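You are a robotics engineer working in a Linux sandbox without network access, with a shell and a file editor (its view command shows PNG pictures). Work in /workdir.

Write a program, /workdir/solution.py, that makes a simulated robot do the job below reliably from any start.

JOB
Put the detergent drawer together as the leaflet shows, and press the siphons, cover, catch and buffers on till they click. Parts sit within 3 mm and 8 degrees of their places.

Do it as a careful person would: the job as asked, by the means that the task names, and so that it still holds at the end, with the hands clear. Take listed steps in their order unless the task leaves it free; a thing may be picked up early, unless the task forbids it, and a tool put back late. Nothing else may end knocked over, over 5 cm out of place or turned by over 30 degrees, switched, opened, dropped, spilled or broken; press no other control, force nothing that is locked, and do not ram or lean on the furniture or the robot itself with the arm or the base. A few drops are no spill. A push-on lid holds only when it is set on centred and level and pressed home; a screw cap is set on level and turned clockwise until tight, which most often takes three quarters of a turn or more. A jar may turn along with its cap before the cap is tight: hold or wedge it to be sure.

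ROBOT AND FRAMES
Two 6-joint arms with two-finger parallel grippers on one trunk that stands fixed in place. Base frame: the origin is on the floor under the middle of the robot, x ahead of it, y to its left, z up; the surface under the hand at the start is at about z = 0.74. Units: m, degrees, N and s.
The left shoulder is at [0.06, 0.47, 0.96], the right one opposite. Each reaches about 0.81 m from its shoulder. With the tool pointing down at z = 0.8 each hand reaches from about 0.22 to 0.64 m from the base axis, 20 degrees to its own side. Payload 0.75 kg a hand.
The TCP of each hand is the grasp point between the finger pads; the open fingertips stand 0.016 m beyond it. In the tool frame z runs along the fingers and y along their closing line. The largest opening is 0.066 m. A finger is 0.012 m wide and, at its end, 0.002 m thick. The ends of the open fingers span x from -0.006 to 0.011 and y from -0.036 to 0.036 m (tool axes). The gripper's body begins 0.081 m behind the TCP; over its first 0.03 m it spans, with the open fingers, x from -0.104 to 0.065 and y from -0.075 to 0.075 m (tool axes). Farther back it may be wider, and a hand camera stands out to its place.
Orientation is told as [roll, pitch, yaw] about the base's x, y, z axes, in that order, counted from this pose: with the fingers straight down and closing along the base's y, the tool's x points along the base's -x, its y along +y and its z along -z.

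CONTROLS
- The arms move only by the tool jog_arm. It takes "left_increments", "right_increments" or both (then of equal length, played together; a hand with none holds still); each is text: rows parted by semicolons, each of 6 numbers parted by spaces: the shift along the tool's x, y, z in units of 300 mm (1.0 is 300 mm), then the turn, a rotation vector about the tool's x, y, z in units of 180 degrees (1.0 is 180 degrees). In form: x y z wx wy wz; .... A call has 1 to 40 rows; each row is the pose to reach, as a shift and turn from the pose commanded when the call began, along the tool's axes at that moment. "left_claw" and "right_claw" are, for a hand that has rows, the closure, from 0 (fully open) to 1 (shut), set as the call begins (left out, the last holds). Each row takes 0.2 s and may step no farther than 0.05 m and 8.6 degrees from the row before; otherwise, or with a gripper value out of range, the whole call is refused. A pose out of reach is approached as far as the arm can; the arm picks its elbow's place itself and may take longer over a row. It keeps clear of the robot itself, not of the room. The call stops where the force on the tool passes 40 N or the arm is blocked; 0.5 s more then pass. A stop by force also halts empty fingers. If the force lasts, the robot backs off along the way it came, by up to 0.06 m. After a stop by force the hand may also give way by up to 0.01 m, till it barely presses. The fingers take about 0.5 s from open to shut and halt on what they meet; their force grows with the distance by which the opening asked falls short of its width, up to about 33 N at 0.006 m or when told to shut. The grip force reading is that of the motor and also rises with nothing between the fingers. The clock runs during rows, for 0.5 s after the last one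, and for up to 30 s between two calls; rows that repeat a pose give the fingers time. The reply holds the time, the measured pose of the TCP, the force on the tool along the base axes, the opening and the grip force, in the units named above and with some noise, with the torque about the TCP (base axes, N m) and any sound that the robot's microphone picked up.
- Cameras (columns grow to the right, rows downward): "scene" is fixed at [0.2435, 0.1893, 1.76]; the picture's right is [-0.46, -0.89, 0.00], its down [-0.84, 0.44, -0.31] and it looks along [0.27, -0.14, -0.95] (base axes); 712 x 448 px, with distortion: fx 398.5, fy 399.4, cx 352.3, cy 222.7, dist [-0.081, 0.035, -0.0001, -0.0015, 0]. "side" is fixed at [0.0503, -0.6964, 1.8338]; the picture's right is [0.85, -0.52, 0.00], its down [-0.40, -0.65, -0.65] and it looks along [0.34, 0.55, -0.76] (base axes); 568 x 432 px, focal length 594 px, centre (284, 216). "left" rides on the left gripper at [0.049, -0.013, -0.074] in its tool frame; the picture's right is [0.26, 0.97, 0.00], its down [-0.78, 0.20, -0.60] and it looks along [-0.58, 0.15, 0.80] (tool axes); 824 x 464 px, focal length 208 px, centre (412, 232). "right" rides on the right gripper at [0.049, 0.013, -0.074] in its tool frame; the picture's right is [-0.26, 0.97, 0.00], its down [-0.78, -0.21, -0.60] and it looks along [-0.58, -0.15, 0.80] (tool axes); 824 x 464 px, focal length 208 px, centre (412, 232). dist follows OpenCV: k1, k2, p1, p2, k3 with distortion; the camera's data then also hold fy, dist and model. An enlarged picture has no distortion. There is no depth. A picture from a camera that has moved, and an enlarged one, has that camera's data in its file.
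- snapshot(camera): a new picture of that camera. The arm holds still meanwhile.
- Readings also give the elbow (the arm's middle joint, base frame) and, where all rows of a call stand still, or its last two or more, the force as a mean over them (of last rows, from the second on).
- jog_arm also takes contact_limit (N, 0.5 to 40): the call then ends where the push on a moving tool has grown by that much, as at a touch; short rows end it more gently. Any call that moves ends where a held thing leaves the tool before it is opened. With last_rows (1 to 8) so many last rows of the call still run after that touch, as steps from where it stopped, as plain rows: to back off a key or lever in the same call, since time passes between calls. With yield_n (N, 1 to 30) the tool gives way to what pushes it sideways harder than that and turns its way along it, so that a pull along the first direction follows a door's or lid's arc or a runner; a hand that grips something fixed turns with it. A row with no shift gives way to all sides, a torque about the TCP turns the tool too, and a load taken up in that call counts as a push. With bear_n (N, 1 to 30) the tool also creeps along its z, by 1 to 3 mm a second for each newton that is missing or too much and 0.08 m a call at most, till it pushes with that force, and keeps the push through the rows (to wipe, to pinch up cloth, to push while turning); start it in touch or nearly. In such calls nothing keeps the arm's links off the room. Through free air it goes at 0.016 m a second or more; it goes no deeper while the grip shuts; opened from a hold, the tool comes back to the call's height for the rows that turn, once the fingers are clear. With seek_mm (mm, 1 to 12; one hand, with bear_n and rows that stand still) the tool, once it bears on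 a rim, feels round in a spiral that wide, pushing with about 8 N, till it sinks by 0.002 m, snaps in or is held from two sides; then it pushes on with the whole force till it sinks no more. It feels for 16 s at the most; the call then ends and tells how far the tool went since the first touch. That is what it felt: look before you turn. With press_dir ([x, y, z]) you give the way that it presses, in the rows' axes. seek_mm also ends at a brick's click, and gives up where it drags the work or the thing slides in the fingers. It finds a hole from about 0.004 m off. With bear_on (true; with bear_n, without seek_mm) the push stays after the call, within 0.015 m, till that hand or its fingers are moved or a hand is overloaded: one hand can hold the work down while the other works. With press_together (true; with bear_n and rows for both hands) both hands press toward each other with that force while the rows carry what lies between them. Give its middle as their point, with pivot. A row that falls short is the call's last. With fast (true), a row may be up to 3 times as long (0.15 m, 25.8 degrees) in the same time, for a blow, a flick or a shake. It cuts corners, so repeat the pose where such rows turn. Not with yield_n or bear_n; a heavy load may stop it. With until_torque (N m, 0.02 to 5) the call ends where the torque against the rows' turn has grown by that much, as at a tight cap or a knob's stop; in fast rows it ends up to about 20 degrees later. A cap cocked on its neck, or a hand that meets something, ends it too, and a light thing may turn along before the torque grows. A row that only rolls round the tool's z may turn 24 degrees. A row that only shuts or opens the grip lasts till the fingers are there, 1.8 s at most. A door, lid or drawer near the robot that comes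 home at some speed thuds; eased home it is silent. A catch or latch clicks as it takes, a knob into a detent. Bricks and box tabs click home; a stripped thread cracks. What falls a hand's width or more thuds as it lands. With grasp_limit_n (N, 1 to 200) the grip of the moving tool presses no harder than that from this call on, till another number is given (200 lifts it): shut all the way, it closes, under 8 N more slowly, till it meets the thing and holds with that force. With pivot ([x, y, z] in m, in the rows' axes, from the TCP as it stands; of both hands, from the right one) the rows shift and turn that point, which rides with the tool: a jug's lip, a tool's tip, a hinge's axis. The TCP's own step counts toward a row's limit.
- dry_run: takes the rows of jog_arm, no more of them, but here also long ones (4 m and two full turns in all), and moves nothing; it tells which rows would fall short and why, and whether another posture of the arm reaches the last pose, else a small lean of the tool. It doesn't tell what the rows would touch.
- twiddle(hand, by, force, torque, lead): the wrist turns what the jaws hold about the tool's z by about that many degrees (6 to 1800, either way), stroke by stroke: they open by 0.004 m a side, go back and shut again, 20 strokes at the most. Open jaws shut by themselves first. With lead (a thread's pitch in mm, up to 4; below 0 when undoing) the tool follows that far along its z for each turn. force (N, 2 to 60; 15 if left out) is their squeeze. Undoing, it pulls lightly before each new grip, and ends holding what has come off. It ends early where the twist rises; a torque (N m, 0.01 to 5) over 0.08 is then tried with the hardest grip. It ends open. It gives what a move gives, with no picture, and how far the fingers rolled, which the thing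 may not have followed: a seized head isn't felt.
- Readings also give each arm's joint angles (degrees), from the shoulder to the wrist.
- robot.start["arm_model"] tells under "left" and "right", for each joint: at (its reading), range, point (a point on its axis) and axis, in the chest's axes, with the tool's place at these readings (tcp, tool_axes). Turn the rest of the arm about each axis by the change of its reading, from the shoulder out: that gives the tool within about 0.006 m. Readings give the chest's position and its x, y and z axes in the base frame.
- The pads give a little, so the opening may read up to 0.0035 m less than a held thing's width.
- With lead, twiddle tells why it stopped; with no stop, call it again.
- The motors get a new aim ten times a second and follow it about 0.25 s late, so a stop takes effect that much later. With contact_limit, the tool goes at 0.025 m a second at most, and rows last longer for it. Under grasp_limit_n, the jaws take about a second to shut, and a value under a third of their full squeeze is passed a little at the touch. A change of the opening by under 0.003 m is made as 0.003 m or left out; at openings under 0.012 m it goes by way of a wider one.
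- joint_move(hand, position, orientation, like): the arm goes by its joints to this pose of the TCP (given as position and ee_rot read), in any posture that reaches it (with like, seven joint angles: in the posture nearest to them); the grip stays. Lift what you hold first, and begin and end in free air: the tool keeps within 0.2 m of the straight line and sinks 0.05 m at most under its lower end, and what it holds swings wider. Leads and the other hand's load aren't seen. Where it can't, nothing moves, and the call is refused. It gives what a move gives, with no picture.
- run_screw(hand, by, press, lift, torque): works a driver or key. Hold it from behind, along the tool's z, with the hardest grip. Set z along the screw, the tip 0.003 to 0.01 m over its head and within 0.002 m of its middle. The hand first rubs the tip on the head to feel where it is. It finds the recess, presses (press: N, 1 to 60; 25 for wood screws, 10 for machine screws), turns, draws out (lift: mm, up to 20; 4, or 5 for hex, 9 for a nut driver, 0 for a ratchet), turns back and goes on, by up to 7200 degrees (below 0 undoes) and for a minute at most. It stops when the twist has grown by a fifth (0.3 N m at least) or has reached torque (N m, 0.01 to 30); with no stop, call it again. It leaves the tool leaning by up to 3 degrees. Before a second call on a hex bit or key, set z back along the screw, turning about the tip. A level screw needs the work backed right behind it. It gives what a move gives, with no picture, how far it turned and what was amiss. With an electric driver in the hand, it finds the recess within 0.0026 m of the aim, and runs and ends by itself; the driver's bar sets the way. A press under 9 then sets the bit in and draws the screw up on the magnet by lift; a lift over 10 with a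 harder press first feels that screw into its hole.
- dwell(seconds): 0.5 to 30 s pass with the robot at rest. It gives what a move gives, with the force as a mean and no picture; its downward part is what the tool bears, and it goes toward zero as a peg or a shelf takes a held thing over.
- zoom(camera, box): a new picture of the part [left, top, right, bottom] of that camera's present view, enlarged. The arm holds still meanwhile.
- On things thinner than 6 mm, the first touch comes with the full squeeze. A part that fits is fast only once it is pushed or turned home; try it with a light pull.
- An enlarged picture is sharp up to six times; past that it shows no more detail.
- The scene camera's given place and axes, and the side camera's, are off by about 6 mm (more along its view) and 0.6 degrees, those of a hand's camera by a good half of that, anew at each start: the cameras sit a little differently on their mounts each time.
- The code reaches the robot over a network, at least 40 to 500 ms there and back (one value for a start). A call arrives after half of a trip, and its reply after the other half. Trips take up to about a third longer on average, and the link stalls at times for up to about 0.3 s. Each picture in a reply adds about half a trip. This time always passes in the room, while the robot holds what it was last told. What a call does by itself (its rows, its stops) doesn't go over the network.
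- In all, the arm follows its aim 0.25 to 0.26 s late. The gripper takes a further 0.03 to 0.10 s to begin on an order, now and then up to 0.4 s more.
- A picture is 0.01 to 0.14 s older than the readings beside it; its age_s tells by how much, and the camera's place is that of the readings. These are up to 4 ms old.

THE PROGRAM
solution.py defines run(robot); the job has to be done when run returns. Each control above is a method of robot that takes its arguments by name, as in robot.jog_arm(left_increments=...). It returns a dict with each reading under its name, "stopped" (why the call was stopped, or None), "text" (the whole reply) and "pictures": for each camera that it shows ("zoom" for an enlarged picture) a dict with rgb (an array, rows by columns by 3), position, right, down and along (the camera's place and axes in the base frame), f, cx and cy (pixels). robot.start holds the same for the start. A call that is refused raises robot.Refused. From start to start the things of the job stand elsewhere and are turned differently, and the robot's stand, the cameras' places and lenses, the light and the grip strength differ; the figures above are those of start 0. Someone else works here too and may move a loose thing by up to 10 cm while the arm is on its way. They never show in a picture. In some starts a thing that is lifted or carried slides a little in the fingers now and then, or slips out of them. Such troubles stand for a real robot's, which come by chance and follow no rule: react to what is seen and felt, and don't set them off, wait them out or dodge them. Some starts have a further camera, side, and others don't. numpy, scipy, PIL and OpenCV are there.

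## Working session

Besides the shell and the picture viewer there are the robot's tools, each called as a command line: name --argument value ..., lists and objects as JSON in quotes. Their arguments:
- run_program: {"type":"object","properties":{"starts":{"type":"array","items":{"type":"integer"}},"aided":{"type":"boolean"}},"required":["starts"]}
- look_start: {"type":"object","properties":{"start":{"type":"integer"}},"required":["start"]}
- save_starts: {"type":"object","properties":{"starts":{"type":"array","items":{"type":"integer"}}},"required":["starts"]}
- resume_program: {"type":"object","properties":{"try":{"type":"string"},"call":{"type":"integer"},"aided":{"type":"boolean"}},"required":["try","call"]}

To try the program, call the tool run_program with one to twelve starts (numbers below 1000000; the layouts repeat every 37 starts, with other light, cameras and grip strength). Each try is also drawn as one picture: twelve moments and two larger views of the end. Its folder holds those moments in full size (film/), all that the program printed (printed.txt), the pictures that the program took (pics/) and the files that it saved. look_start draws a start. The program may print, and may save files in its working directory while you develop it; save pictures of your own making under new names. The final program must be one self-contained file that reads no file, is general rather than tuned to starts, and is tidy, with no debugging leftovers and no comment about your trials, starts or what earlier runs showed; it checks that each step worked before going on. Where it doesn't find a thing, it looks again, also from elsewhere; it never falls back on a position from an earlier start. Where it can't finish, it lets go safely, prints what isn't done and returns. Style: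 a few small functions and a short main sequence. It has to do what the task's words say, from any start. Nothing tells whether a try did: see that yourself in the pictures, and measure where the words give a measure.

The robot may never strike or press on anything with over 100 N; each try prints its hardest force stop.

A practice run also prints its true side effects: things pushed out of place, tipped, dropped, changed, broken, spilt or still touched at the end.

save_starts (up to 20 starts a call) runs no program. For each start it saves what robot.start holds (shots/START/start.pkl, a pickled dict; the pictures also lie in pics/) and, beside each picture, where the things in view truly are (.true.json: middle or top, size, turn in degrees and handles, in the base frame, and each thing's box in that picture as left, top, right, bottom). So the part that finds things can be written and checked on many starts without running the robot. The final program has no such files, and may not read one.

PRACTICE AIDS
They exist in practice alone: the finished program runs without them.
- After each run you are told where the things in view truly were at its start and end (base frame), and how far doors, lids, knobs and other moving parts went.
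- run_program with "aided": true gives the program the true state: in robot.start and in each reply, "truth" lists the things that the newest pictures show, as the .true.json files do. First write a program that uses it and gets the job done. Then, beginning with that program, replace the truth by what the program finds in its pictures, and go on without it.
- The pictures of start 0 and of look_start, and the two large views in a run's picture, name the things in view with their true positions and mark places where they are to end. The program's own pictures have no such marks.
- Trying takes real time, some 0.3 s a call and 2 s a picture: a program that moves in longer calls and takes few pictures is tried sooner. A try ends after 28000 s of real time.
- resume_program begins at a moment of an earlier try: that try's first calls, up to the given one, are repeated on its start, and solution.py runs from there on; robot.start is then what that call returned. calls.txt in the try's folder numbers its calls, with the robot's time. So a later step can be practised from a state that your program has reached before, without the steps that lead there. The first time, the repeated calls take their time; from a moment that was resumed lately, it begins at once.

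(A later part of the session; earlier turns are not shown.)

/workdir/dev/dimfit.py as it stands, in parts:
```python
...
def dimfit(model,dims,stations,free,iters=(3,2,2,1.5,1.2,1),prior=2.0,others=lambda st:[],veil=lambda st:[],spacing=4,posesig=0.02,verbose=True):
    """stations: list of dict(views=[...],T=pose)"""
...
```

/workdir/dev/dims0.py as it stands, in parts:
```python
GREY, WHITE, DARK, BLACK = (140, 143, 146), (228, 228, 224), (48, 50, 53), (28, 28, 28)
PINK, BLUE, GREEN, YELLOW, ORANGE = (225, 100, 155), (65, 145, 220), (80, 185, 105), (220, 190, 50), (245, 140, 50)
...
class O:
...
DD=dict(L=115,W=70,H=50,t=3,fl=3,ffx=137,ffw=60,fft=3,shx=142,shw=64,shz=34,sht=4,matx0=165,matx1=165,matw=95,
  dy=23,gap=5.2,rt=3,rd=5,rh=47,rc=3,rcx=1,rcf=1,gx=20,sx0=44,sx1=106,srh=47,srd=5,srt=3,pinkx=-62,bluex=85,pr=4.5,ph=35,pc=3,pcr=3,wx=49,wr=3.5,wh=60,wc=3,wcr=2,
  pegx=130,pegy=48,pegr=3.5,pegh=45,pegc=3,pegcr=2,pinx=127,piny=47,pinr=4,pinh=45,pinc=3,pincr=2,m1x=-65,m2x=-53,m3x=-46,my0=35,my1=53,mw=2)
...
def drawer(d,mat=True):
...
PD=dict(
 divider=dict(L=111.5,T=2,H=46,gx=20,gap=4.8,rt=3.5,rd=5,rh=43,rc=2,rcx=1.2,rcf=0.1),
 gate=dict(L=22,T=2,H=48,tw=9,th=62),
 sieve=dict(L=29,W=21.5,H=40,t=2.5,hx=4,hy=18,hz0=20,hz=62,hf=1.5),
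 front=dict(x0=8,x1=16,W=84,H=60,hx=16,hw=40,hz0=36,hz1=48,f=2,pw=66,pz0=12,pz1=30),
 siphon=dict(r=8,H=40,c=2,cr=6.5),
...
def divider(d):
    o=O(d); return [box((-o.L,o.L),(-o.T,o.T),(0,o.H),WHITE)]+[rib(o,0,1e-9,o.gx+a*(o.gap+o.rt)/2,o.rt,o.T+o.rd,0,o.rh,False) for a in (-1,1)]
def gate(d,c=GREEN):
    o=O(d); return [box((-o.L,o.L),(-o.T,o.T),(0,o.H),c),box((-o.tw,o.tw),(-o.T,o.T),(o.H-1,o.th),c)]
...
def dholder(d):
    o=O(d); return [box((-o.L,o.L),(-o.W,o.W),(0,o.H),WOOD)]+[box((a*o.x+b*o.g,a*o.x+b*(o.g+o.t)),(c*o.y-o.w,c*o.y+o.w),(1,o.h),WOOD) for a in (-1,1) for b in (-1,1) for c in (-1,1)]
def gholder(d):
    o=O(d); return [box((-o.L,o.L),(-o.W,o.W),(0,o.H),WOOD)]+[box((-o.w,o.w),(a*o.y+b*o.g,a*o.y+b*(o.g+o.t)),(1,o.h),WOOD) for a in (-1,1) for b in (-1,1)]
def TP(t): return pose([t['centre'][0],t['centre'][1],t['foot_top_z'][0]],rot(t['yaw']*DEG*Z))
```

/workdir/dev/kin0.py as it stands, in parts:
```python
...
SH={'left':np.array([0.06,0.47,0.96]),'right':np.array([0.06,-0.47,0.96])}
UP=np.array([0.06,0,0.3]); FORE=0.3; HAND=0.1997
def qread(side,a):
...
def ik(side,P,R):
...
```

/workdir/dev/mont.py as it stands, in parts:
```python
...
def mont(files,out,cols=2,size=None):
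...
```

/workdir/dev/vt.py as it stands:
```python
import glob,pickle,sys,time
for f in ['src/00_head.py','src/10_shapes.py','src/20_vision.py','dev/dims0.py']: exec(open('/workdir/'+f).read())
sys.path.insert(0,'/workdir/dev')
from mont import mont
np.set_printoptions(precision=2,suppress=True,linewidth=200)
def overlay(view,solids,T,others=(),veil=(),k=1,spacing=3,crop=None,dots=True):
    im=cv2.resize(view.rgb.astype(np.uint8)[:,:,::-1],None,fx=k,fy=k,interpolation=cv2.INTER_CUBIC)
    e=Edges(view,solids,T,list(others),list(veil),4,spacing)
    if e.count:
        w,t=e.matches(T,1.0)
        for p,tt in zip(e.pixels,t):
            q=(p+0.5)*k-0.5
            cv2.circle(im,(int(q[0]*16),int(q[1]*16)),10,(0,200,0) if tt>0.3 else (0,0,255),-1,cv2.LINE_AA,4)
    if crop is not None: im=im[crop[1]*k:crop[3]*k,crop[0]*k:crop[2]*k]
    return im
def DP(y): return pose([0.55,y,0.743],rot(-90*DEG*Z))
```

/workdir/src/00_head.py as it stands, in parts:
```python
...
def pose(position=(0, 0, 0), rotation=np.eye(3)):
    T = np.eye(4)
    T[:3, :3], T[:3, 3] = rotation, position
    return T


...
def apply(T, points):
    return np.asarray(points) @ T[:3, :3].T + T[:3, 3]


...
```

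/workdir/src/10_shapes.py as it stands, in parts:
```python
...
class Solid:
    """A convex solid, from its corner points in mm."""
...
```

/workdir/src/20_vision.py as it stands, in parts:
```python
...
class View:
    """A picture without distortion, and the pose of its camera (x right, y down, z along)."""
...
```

View /workdir/v/a.png

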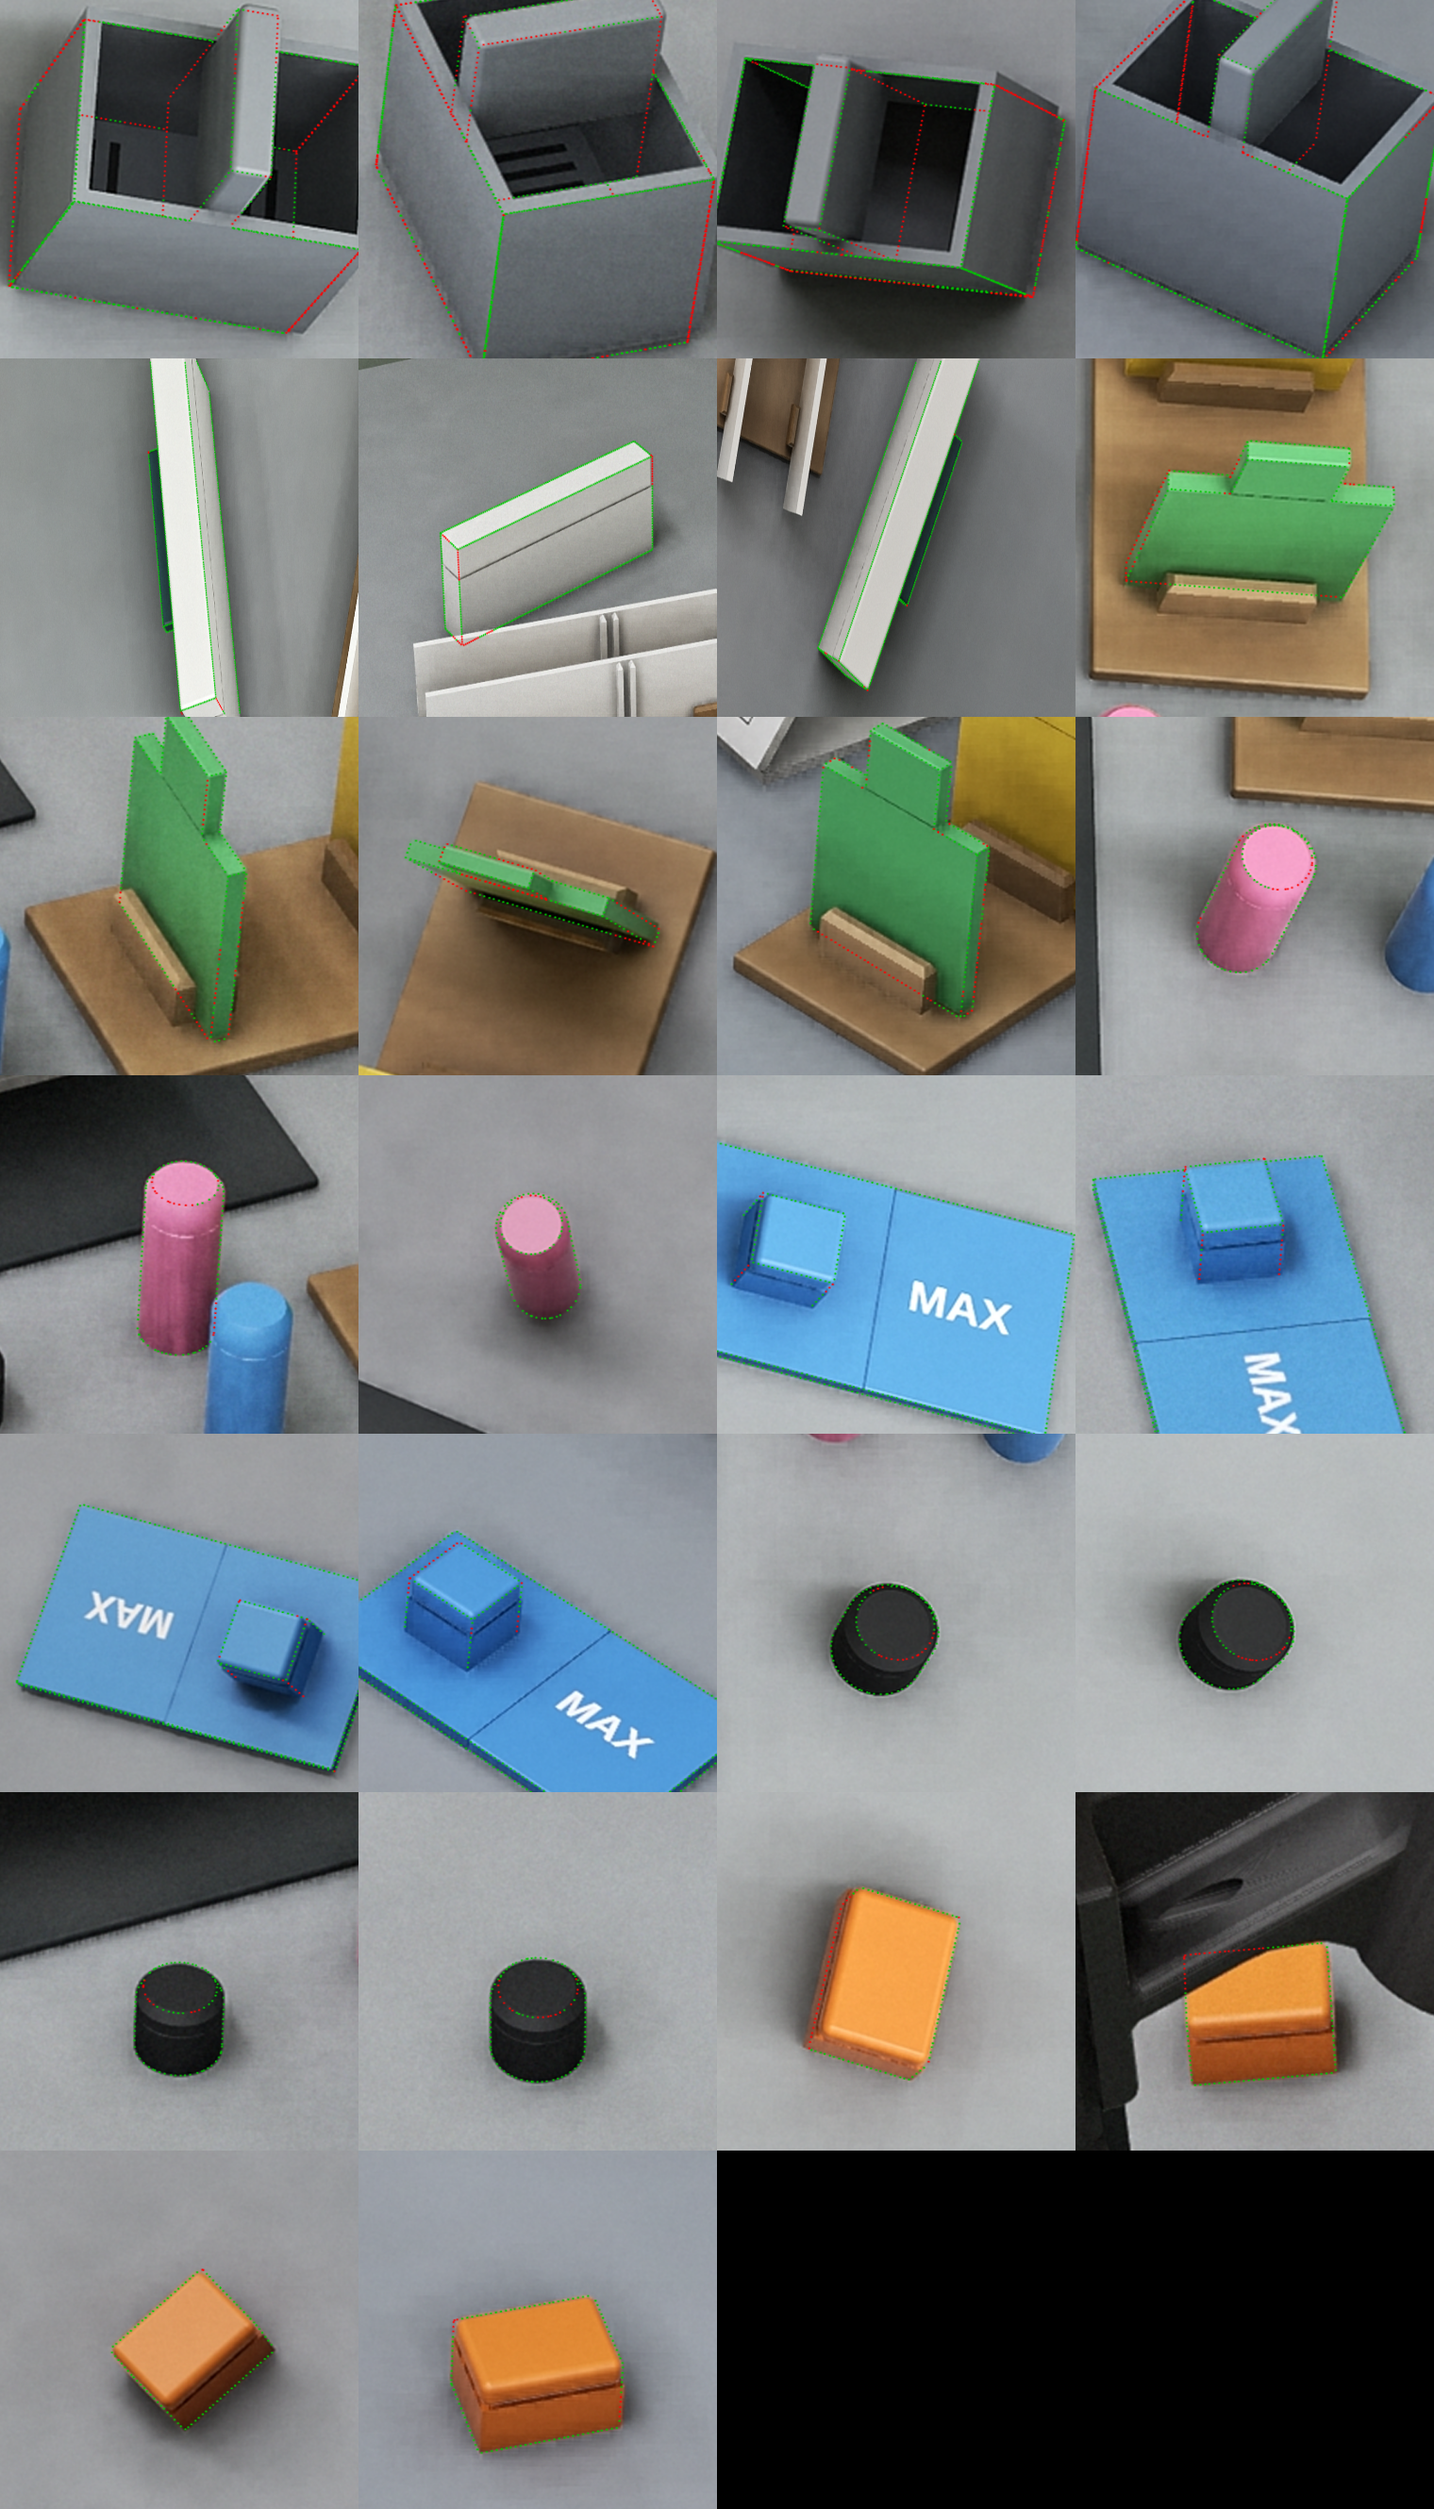

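```bash
cd /workdir && cat >> dev/dims0.py <<'E'
STEEL=(125,129,134)
def sieve(d):
    o=O(d); return [box((-o.L,o.L),(-o.W,o.W),(0,o.H),STEEL),box((-o.hx,o.hx),(-o.hy,o.hy),(2,o.hz),STEEL),box((-o.L+o.t,o.L-o.t),(-o.W+o.t,o.W-o.t),(2,o.H+0.05),DARK)]
PD['sieve'].update(H=43,t=3); PD['gate'].update(H=46,tw=10)
def moved(S,T): return [Solid(apply(T,s.corners)/MM,s.colour,s.sharp) for s in S]
PD['dset']={**{'h_'+k:v for k,v in PD['dholder'].items()},**PD['divider']}
def dset(d):
    h={k[2:]:v for k,v in d.items() if k[:2]=='h_'}
    return dholder(h)+sum([moved(divider(d),pose([a*h['x']*MM,0,h['H']*MM],rot(90*DEG*Z))) for a in (-1,1)],[])
PD['gset']=dict(PD['gholder'])
def gset(h): return gholder(h)+sum([moved(gate(PD['gate'],c),pose([0,a*h['y']*MM,h['H']*MM])) for a,c in ((-1,GREEN),(1,YELLOW))],[])
E
cat > dev/t5.py <<'E'
exec(open('dev/dimfit.py').read())
import json
def truth(s): return json.load(open(f'shots/{s}/pics/000_scene.true.json'))['things']
jobs=[('powder_sieve','powder sieve','sieve',sieve,['H','t','hx','hy','W','hz'],'005'),('liquid_gate','gate holder','gset',gset,['L','H','y','w','g','t','h'],'005'),
 ('divider_holder','divider holder','dset',dset,['h_L','h_H','h_y','h_w','h_g','h_t','h_h','h_x','T','H','gx','gap','rt','rd','rh','L'],'006')]
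ims=[]
for name,tn,key,model,free,run in jobs:
    st=[]
    for s in (5,14):
        o=pickle.load(open(f'runs/{run}_start{s}/out.pkl','rb'))
        for cam in ('scene','side'):
            V=[View(o[k]) for k in o if name in k and cam in k]
            t=[t for t in truth(s) if t['name']==tn][0]; T=TP(t)
            f=Fit(V,model(PD[key]),T,np.diag([.008,.008,.002,.005,.005,.02]))
            if f.score>0.3: st.append(dict(views=V,T=f.pose))
    if key=='dset':
        o=pickle.load(open('runs/013_start1/out.pkl','rb'))
        for k in 'fg':
            v=View(o[k]); T=TP([t for t in truth(1) if t['name']==tn][0]); r=v.pose[:3,3]-T[:3,3]
            A=np.zeros((6,6)); A[:3,:3]=np.eye(3)*0.006; A[3:,3:]=np.eye(3)*0.045; A[:3,3:]=np.cross(np.eye(3),-r).T*0.045
            f=Fit([v],model(PD[key]),T,A); g=gap(f.pose,T); print(k,g[:3]*1000,g[3:]/DEG,f.score)
            st.append(dict(views=[View(o[n]) for n in o if n.startswith(k+'_')],T=f.pose))
    print(name); d=dimfit(model,PD[key],st,free,iters=(5,4,3,2,2,1.5,1),prior=4,posesig=0.002,spacing=3)
    for s in (st[0],st[1],st[-1]):
        ims.append(cv2.resize(overlay(s['views'][0],model(d),s['T']),(600,400)))
mont(ims,'v/a.png',3)
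E
time python3 dev/t5.py
```

```text
powder_sieve
scores [0.75 0.63 0.69 0.72]
H=43.15(0.08), t=3.19(0.02), hx=3.87(0.02), hy=18.01(0.05), W=21.53(0.02), hz=60.25(0.11)Traceback (most recent call last):
  File "/workdir/dev/t5.py", line 13, in <module>
    t=[t for t in truth(s) if t['name']==tn][0]; T=TP(t)
      ~~~~~~~~~~~~~~~~~~~~~~~~~~~~~~~~~~~~~~^^^
IndexError: list index out of range

real	0m1.268s
user	0m1.659s
sys	0m0.167s
```

View /workdir/v/a.png

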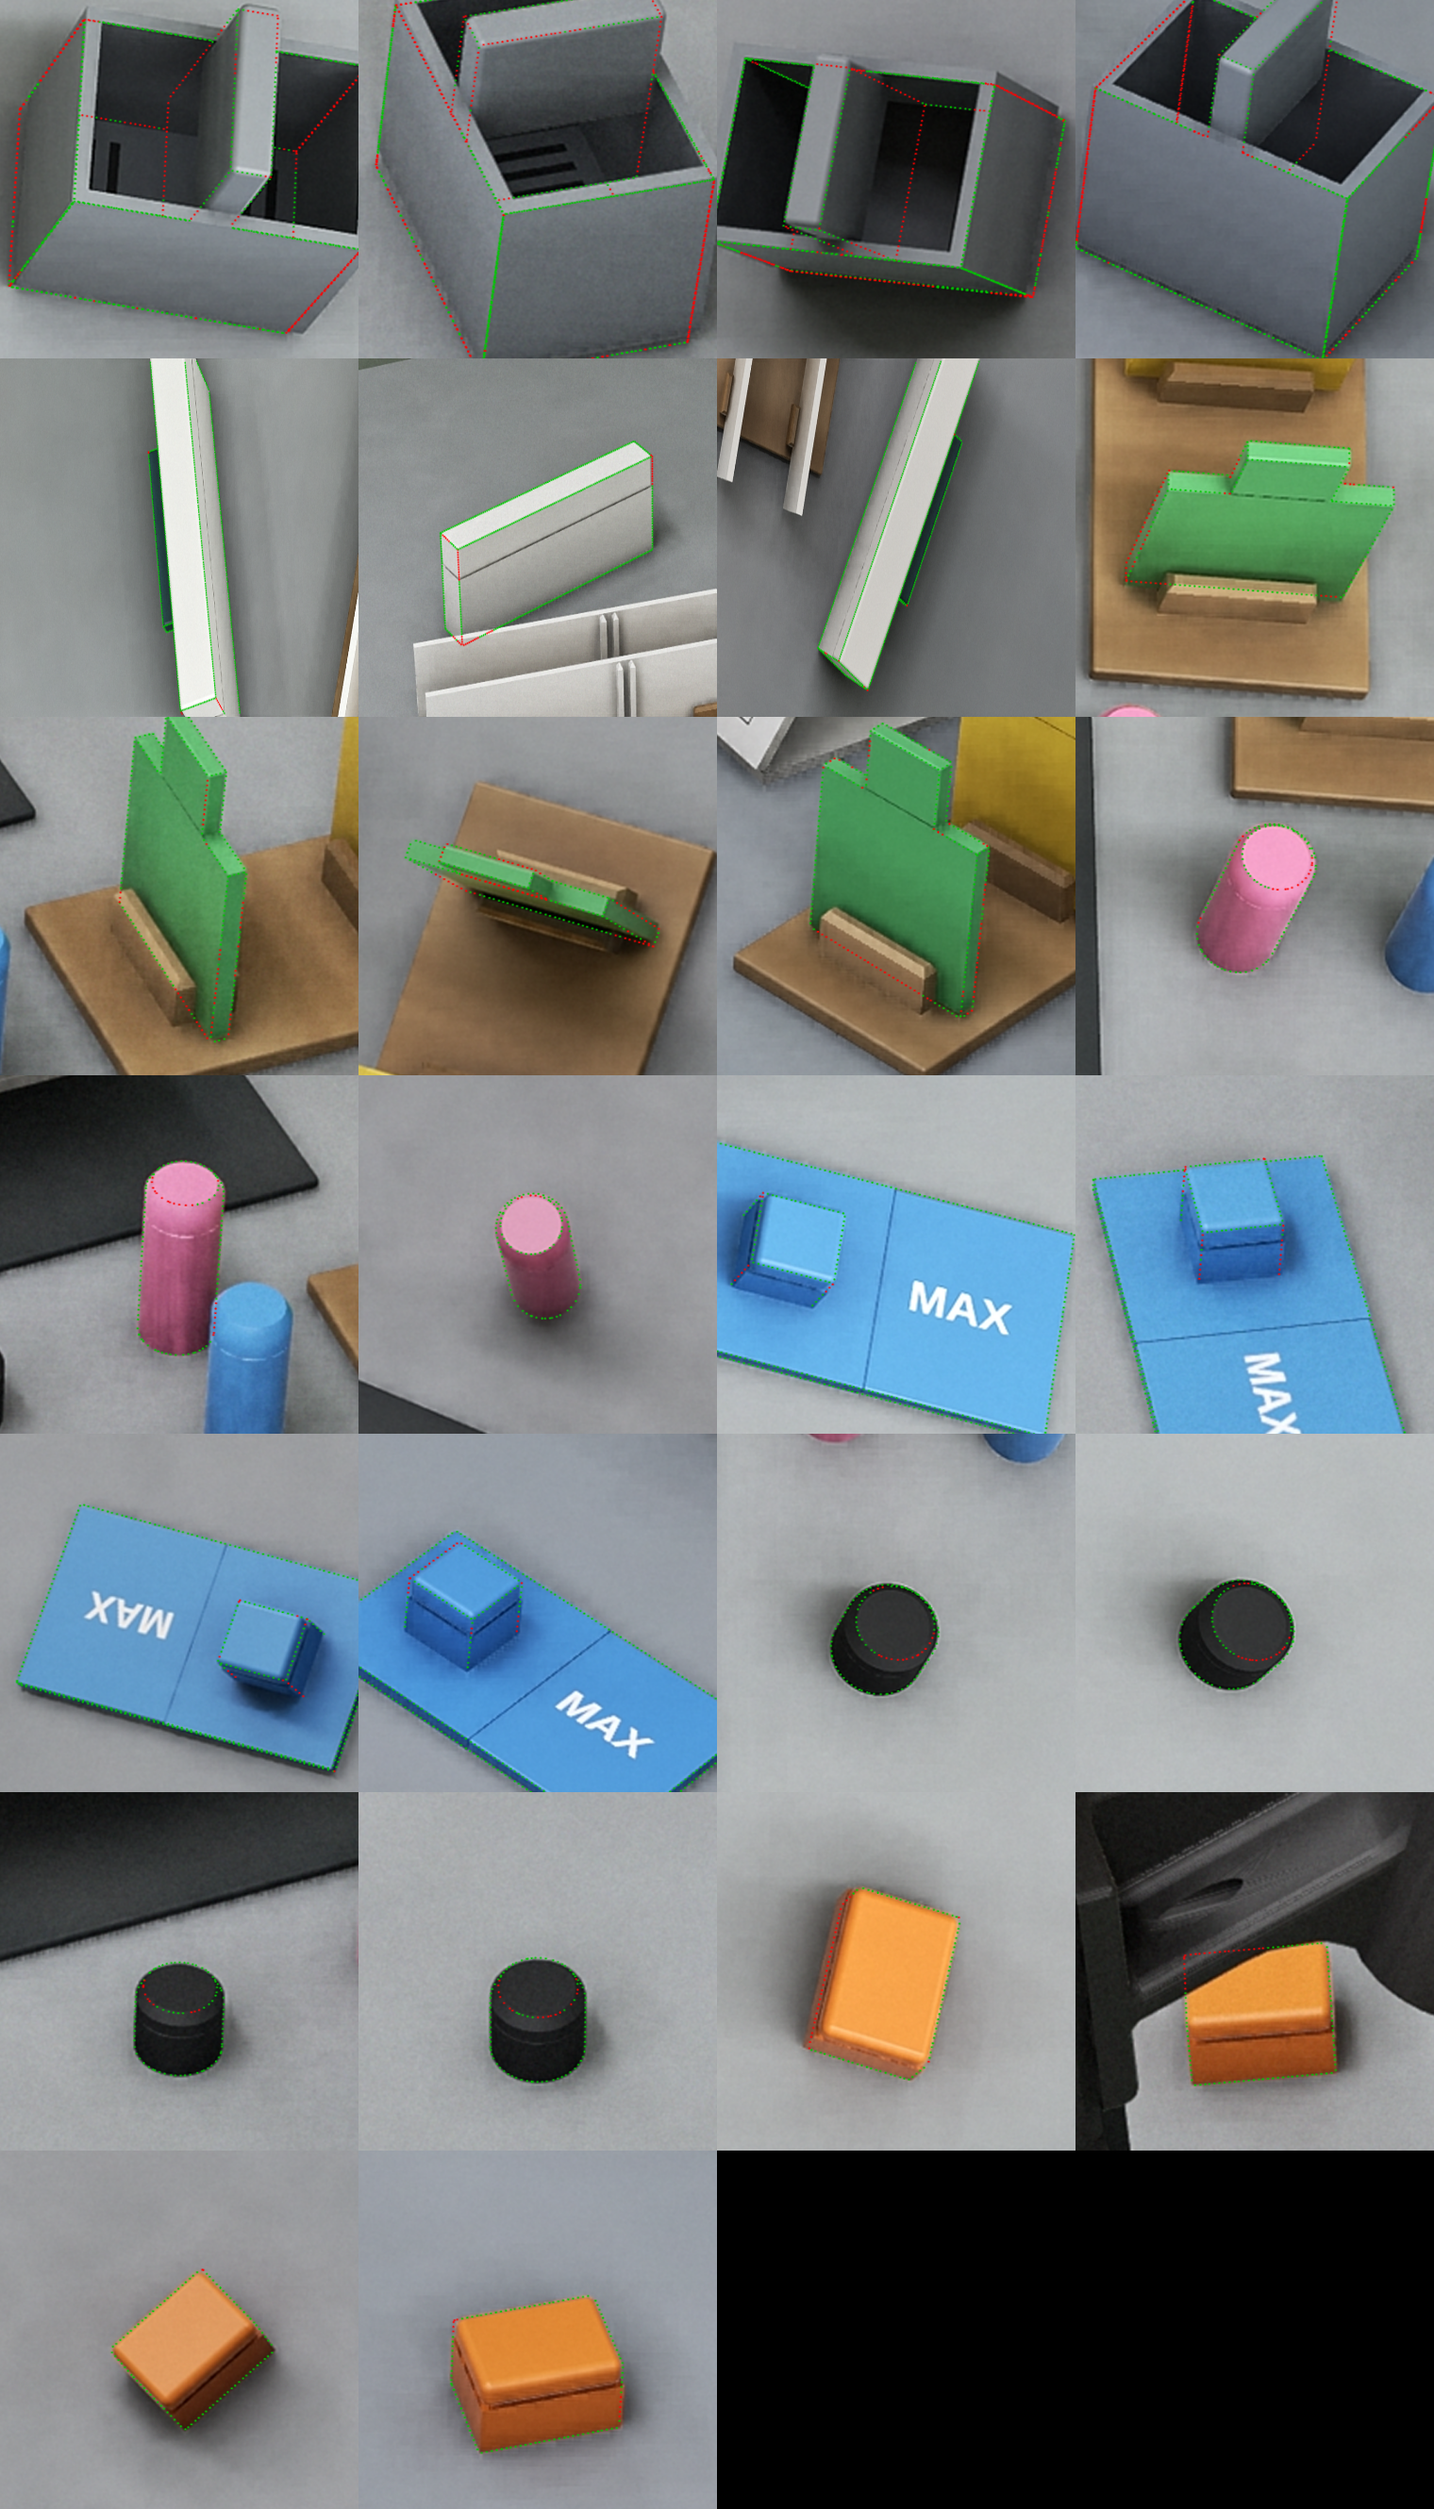

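```bash
cd /workdir && cat >> dev/dims0.py <<'E'
def truth(s):
    import json
    L=json.load(open(f'/workdir/shots/{s}/pics/000_scene.true.json'))['things']; N=[t['name'] for t in L]
    for h,names,dy in (('gate holder',('liquid gate','prewash baffle'),0),('divider holder',('long divider',),-90)):
        P=[t for t in L if t['name'] in names]
        if h not in N and len(P)==2:
            c=(np.array(P[0]['centre'])+P[1]['centre'])/2
            if dy: c[:2]+=0.0025*np.array([-np.sin(P[0]['yaw']*DEG),np.cos(P[0]['yaw']*DEG)])
            L.append(dict(name=h,centre=c,yaw=P[0]['yaw']+dy,foot_top_z=[0.74,0.757]))
    return L
E
sed -i '/^def truth/d' dev/t5.py && python3 dev/t5.py
```

```text
powder_sieve
scores [0.75 0.63 0.69 0.72]
H=43.15(0.08), t=3.19(0.02), hx=3.87(0.02), hy=18.01(0.05), W=21.53(0.02), hz=60.25(0.11)
liquid_gate
scores [0.71 0.71 0.66 0.68]
L=27.94(0.02), H=4.14(0.05), y=24.05(0.02), w=15.03(0.05), g=2.44(0.04), t=4.69(0.04), h=14.56(0.07)
f [12.43 -8.14  2.87] [ 1.22 -5.05 -3.53] 0.8171492890343048
g [ 9.96 -0.94  0.25] [ 1.87 -5.2  -2.84] 0.6075587058838867
divider_holder
scores [0.75 0.67 0.75 0.73 0.61]
h_L=45.00(0.02), h_H=5.42(0.06), h_y=75.07(0.05), h_w=8.98(0.04), h_g=2.52(0.03), h_t=4.66(0.04), h_h=15.08(0.09), h_x=24.05(0.01), T=2.07(0.01), H=45.29(0.05), gx=20.02(0.03), gap=4.08(0.05), rt=4.24(0.04), rd=5.02(0.02), rh=42.98(0.10), L=111.69(0.05)
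```

```bash
cd /workdir
cat > dev/t6.py <<'E'
exec(open('dev/dimfit.py').read())
exec(open('dev/kin0.py').read())
from scipy.spatial.transform import Rotation as Rot
def rpy(r,p,y): return Rot.from_euler('xyz',[r,p,y],degrees=True).as_matrix()@np.diag([-1.,1,-1])
DD.update(t=2.6,fl=4,ffx=138,fft=4.3,shx=141,shz=35.8,sht=4.4,matx0=164.6,matx1=164.6,matw=94.7,dy=20,gap=4.7,rt=3.5,rd=6.5,rh=48,rc=1.5,rcx=1.2,rcf=0.1,sx0=41.6,sx1=104.4,srh=48,srd=6.5,srt=3.5,pinkx=-62,bluex=84,pr=4.3,ph=38,pc=2,pcr=3.2,wx=48,wr=3.5,wh=60,wc=1.5,wcr=2.6,pegx=128,pegy=50,pegh=46,pegc=1.6,pegcr=2.6,pinx=128,piny=45,pinh=43.5,pinc=3.5,pincr=1.8,m1x=-66,m2x=-53.7,m3x=-46.3,mw=1.8)
S=drawer(DD); res={}
for run,y in (('007_start0',0.02),('007_start1',-0.08)):
    o=pickle.load(open(f'runs/{run}/out.pkl','rb'))['out']; res[run]=[]
    for e in o:
        v=View(e['pic']); r=e['r']
        d={s:np.linalg.norm(np.array(r[s+'_position'])-v.pose[:3,3]) for s in ('left','right')}; side=min(d,key=d.get)
        T=DP(y); rr=v.pose[:3,3]-T[:3,3]
        A=np.zeros((6,6)); A[:3,:3]=np.eye(3)*0.006; A[3:,3:]=np.eye(3)*0.045; A[:3,3:]=np.cross(np.eye(3),-rr).T*0.045
        f=Fit([v],S,T,A,spacing=4)
        cam=T@inv(f.pose)@v.pose; tool=pose(r[side+'_position'],rpy(*r[side+'_ee_rot'])); true=cam@inv(v.pose)@tool
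        g=gap(true,tool); Rt=tool[:3,:3]
        q=ik(side,tool[:3,3],Rt)
        print(side[0],np.degrees(q).round(0),'%.2f'%f.score,'base',g[:3]*1000,'tool',Rt.T@g[:3]*1000,Rt.T@g[3:]/DEG)
        res[run].append(dict(side=side,q=q,tool=tool,camread=v.pose,cam=cam,score=f.score,info=f.information,fp=f.pose,T=T,r=r))
pickle.dump(res,open('v/kin.pkl','wb'))
E
time python3 dev/t6.py
```

```text
l [-33.  22.  80.  -0.  77. -33.] 0.65 base [ 2.41  2.9  -4.91] tool [-2.43  2.93  4.88] [-0.4   0.31 -0.4 ]
l [-47.  58.  15.  -0. 106. -47.] 0.65 base [ 3.47  3.73 -5.59] tool [-3.47  3.75  5.58] [-0.53  0.4  -0.35]
l [-46.  60.  16.  -0. 104. -47.] 0.67 base [ 2.92  4.06 -5.73] tool [-2.93  4.08  5.72] [-0.47  0.36 -0.32]
l [-39.  43.  55.  -0.  84. -39.] 0.68 base [ 2.38  3.59 -5.54] tool [-2.51  3.49  5.54] [-0.36  0.17 -0.36]AttributeError: 'NoneType' object has no attribute 'degrees'

The above exception was the direct cause of the following exception:

Traceback (most recent call last):
  File "/workdir/dev/t6.py", line 18, in <module>
    print(side[0],np.degrees(q).round(0),'%.2f'%f.score,'base',g[:3]*1000,'tool',Rt.T@g[:3]*1000,Rt.T@g[3:]/DEG)
                  ~~~~~~~~~~^^^
TypeError: loop of ufunc does not support argument 0 of type NoneType which has no callable degrees method

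real	0m2.675s
user	0m3.826s
sys	0m0.286s
```

```bash
cd /workdir && sed -i 's/UP=np.array(\[0.06,0,0.3\])/UP=np.array([0.05955,0,0.3])/' dev/kin0.py && sed -i "s/q=ik(side,tool\[:3,3\],Rt)/q=qread(side,r[side+'_joint angles'])/" dev/t6.py && time python3 dev/t6.py
```

```text
l [-33.  22.  80.  -0.  77. -33.] 0.65 base [ 2.41  2.9  -4.91] tool [-2.43  2.93  4.88] [-0.4   0.31 -0.4 ]
l [-47.  59.  15.  -0. 106. -47.] 0.65 base [ 3.47  3.73 -5.59] tool [-3.47  3.75  5.58] [-0.53  0.4  -0.35]
l [-46.  61.  12.  -0. 106. -47.] 0.67 base [ 2.92  4.06 -5.73] tool [-2.93  4.08  5.72] [-0.47  0.36 -0.32]
l [-39.  43.  55.  -0.  84. -39.] 0.68 base [ 2.38  3.59 -5.54] tool [-2.51  3.49  5.54] [-0.36  0.17 -0.36]
l [-44.  63.  13.  -0. 104. -44.] 0.67 base [ 2.15  4.28 -5.85] tool [-2.15  4.29  5.84] [-0.46  0.2  -0.33]
l [-32.  39.  58.  -0.  85.  13.] 0.45 base [ 4.26  0.15 -4.67] tool [-3.01  3.15  4.59] [ 0.06  0.7  -0.28]
l [-27.  33.  68.  -0.  80.  63.] 0.67 base [ 4.17 -1.48 -3.99] tool [-1.52  4.26  3.87] [ 1.22  0.42 -0.2 ]
l [-36.  45.  48.  -0.  87.  54.] 0.72 base [ 4.14 -0.95 -4.85] tool [-0.94  4.17  4.83] [ 1.02  0.24 -0.25]
l [-16.  24.  80.  -0.  77.  74.] 0.64 base [ 3.42 -1.2  -2.55] tool [-1.21  3.47  2.48] [ 1.    0.34 -0.21]
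l [-8. 38. 51. -1. 91. 82.] 0.64 base [-1.42 -1.79 -1.02] tool [-1.77 -1.42  1.04] [-0.03  0.34 -0.53]
l [-13.  -0. 110.  -1.  71.  32.] 0.41 base [ 0.27 -0.57  1.17] tool [-0.59 -0.24 -1.16] [-0.17  0.91 -0.56]
l [-40.  34.  59.  -0.  87. -39.] 0.68 base [ 3.2   2.74 -4.88] tool [-3.2   2.78  4.86] [-0.48  0.37 -0.35]
l [-36.  45.  44.  -0.  90. -81.] 0.67 base [ 2.5   3.09 -4.41] tool [-3.96  0.45  4.41] [-1.1  -0.   -0.29]
l [ -40.   62.   12.   -0.  106. -123.] 0.73 base [ 1.15  3.61 -5.15] tool [-3.72 -0.77  5.14] [-1.27 -0.59 -0.39]
l [ -33.   42.   55.   -0.   84. -116.] 0.71 base [-0.21  2.7  -4.76] tool [-2.62  0.39  4.8 ] [-0.85 -0.79 -0.29]
l [-41.  24.  73.  -0.  84. -35.] 0.62 base [ 3.04  2.44 -4.12] tool [-2.81  2.72  4.1 ] [-0.48  0.51 -0.42]
r [36. 26. 73.  0. 80. 36.] 0.63 base [1.74 2.56 7.31] tool [-1.75  2.58 -7.3 ] [ 1.56 -3.18 -3.04]
r [ 47.  59.  15.  -0. 107.  47.] 0.68 base [ 2.23  5.51 15.1 ] tool [ -2.17   5.34 -15.17] [-1.   -4.52 -1.76]
r [ 46.  60.  14.  -0. 105.  46.] 0.66 base [-1.48  2.67 -0.34] tool [1.48 2.67 0.35] [ 1.52 -2.32 -1.87]
r [ 46.  61.  13.  -0. 106.  46.] 0.67 base [1.48 5.14 6.97] tool [-1.49  5.14 -6.97] [ 0.35 -3.31 -1.73]
r [33. 27. 78.  0. 76. 33.] 0.59 base [0.58 2.5  8.09] tool [-0.46  2.43 -8.12] [ 2.05 -3.47 -3.23]
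r [ 34.  34.  61.   0.  85. -11.] 0.45 base [4.97 4.6  8.06] tool [-6.8  -0.2  -8.03] [ 3.69 -0.7  -3.04]
r [ 29.  29.  71.   0.  81. -61.] 0.62 base [7.22 6.42 7.06] tool [-6.4  -7.1  -7.19] [ 3.    2.17 -3.21]
r [ 38.  42.  51.   0.  87. -52.] 0.71 base [4.11 8.   7.25] tool [-8.01 -4.15 -7.21] [ 3.47  1.64 -2.74]
r [ 18.  21.  82.   0.  78. -72.] 0.66 base [5.81 3.44 5.53] tool [-3.5  -5.71 -5.6 ] [ 3.08  2.72 -3.29]
r [ 10.  33.  57.   1.  90. -80.] 0.61 base [3.85 2.31 6.25] tool [-2.4  -3.83 -6.23] [ 2.91  3.37 -2.61]
r [ 16.  -4. 111.   0.  74. -30.] 0.45 base [ 4.53 -2.2   9.48] tool [-1.64 -4.66 -9.53] [ 4.4   0.12 -3.54]
r [42. 31. 60.  0. 88. 41.] 0.65 base [1.39 3.1  7.37] tool [-1.45  3.13 -7.35] [ 1.14 -3.23 -2.58]
r [38. 42. 46.  0. 92. 83.] 0.67 base [4.98 6.02 7.36] tool [ 0.7   7.8  -7.35] [ 0.48 -2.04 -1.71]
r [ 42.  58.  15.   0. 106. 128.] 0.74 base [-1.19  9.15  9.18] tool [ 9.3  -0.49 -9.09] [-2.83 -1.08 -1.82]
r [ 35.  39.  59.   0.  84. 122.] 0.82 base [-9.33  2.34 -1.36] tool [ 2.84 -9.16  1.61] [-1.3  -3.19 -2.93]
r [45. 23. 72. -0. 86. 42.] 0.56 base [3.45 4.83 8.81] tool [-3.63  4.57 -8.87] [ 1.23 -2.84 -2.61]
l [-42.  36.  57.  -0.  86. -42.] 0.71 base [-3.01  8.03  4.27] tool [ 3.02  8.   -4.33] [ 0.7   5.36 -2.45]
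l [-47.  57.  18.  -0. 105. -47.] 0.40 base [-17.68   1.24 -13.37] tool [17.72  1.41 13.3 ] [-2.01  6.93 -0.64]
l [-46.  62.  16.  -0. 103. -46.] 0.74 base [-7.52 16.56  2.35] tool [ 7.49 16.59 -2.21] [ 0.16  5.17 -0.89]
l [-38.  45.  54.  -0.  82. -38.] 0.43 base [  8.12 -13.25   7.43] tool [ -7.87 -13.26  -7.69] [ 1.81 -1.04 -2.65]
l [-43.  65.  14.  -0. 102. -43.] 0.74 base [-7.3  14.37  2.83] tool [ 7.37 14.37 -2.65] [ 0.54  5.18 -1.2 ]
l [-30.  41.  58.  -0.  82.  14.] 0.26 base [-6.97  9.27  3.85] tool [11.52  1.66 -3.72] [ 3.9   1.86 -3.21]
l [-26.  35.  68.  -0.  78.  64.] 0.75 base [-0.07  9.64  5.34] tool [ 9.63 -0.16 -5.36] [ 4.38 -1.69 -3.05]
l [-35.  48.  47.  -0.  85.  55.] 0.74 base [ 1.12 12.74  4.79] tool [12.7   1.06 -4.91] [ 4.77 -1.09 -2.48]
l [-15.  28.  79.  -1.  74.  75.] 0.67 base [-0.52  7.64  3.61] tool [ 7.62 -0.56 -3.66] [ 3.92 -2.57 -3.25]
l [-7. 41. 50. -1. 89. 82.] 0.65 base [-2.44  6.87  5.6 ] tool [ 6.8  -2.43 -5.69] [ 3.36 -2.86 -2.34]
l [-12.   2. 111.  -1.  67.  34.] 0.28 base [-7.35  8.64 -5.9 ] tool [11.34  1.    5.83] [ 5.07 -0.16 -3.83]
l [-38.  35.  60.  -0.  84. -38.] 0.73 base [-3.52  7.28  3.52] tool [ 3.55  7.22 -3.6 ] [ 1.08  5.25 -2.56]
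l [-35.  47.  44.  -0.  89. -80.] 0.81 base [-3.41  3.04  4.08] tool [ 0.3   4.54 -4.1 ] [-2.59  4.42 -2.36]
l [ -38.   60.   19.   -0.  100. -122.] 0.14 base [-10.27 -25.04   7.32] tool [26.11  7.35 -7.11] [-0.38  2.62 -1.4 ]
l [ -31.   45.   54.   -1.   82. -115.] 0.00 base [ 0. -0.  0.] tool [ 0. -0. -0.] [0. 0. 0.]
l [-40.  26.  74.  -0.  80. -34.] 0.59 base [-3.77  7.31  3.33] tool [ 4.54  6.87 -3.31] [ 1.46  5.21 -2.88]
r [26. 16. 90.  0. 74. 26.] 0.68 base [ 7.24  3.93 -1.13] tool [-7.25  3.91  1.15] [-0.2  -0.37  0.89]
r [45. 43. 45. -0. 92. 44.] 0.69 base [ 7.22  2.69 -1.88] tool [-7.24  2.66  1.88] [-0.62 -0.15  0.77]
r [41. 58. 33. -0. 90. 41.] 0.64 base [ 6.21  1.93 -2.86] tool [-6.22  1.96  2.84] [-0.79 -0.53  0.75]
r [42. 66. 16. -0. 98. 42.] 0.66 base [ 6.63  2.31 -2.6 ] tool [-6.63  2.28  2.62] [-0.74 -0.52  0.74]
r [28. 36. 75.  0. 70. 28.] 0.62 base [ 6.4   3.2  -2.45] tool [-6.43  3.24  2.32] [-0.28 -0.78  0.87]
r [ 29.  43.  57.   0.  80. -16.] 0.58 base [ 5.1   7.26 -2.12] tool [-8.74  1.53  2.13] [-0.19 -0.03  0.81]
r [ 25.  39.  66.   0.  76. -65.] 0.72 base [ 1.    8.35 -1.82] tool [-8.37 -1.01  1.74] [-0.13  0.09  0.69]
r [ 34.  52.  45.   0.  84. -56.] 0.69 base [-0.16  8.2  -2.7 ] tool [-8.19  0.13  2.71] [0.09 0.01 0.81]
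r [ 14.  32.  77.   0.  72. -76.] 0.68 base [ 1.13  7.42 -1.23] tool [-7.43 -1.12  1.2 ] [0.11 0.13 0.66]
r [  7.  46.  46.   0.  88. -83.] 0.58 base [-3.73  6.67  0.11] tool [-6.66  3.75 -0.06] [1.09 0.19 1.04]
r [ 11.   7. 110.   1.  63. -35.] 0.40 base [5.45 4.63 3.09] tool [-7.1  -0.52 -3.15] [0.18 0.2  0.51]
r [37. 38. 60.  0. 82. 37.] 0.70 base [ 6.74  2.27 -2.96] tool [-6.75  2.24  2.96] [-0.75 -0.53  0.78]
r [34. 51. 42.  0. 87. 79.] 0.68 base [ 6.62 -1.77 -2.43] tool [-5.95  3.39  2.43] [-0.38  0.25  0.81]
r [ 37.  65.  14.   0. 101. 118.] 0.65 base [ 5.1  -3.15 -2.66] tool [-3.92  4.55  2.65] [0.1  0.26 0.82]
r [ 30.  49.  52.   0.  80. 111.] 0.67 base [ 2.76 -3.44 -2.53] tool [-3.8   2.25  2.51] [-0.63 -0.13  0.81]
r [38. 28. 76. -0. 78. 29.] 0.62 base [ 7.11  4.77 -1.77] tool [-7.75  3.69  1.64] [-0.38 -0.15  0.88]
real	0m18.090s
user	0m31.048s
sys	0m0.634s
```

```bash
cd /workdir && sed -n '/^DD.update/p' dev/t6.py >> dev/dims0.py && cat > dev/t7.py <<'E'
exec(open('dev/dimfit.py').read())
S=drawer(DD); res=pickle.load(open('v/kin.pkl','rb'))
ims=[]
for run,i in (('007_start0',17),('007_start0',18),('007_start0',30),('007_start1',3),('007_start1',5),('007_start1',13)):
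    o=pickle.load(open(f'runs/{run}/out.pkl','rb'))['out'][i]; e=res[run][i]
    v=View(o['pic']); ims.append(overlay(v,S,e['fp'])); print(np.sqrt(np.diag(np.linalg.inv(e['info']+np.eye(6))))*1000)
mont(ims,'v/a.png',2)
E
python3 dev/t7.py
```

```text
[0.18 0.24 0.45 4.45 4.91 1.62]
[0.16 0.22 0.37 3.73 4.25 1.47]
[0.22 0.09 0.74 3.63 3.37 1.5 ]
[0.12 0.21 0.36 4.67 3.53 1.11]
[0.25 0.45 0.44 3.23 6.15 2.37]
[ 0.38  0.17  0.87  3.8  10.51  2.15]
```

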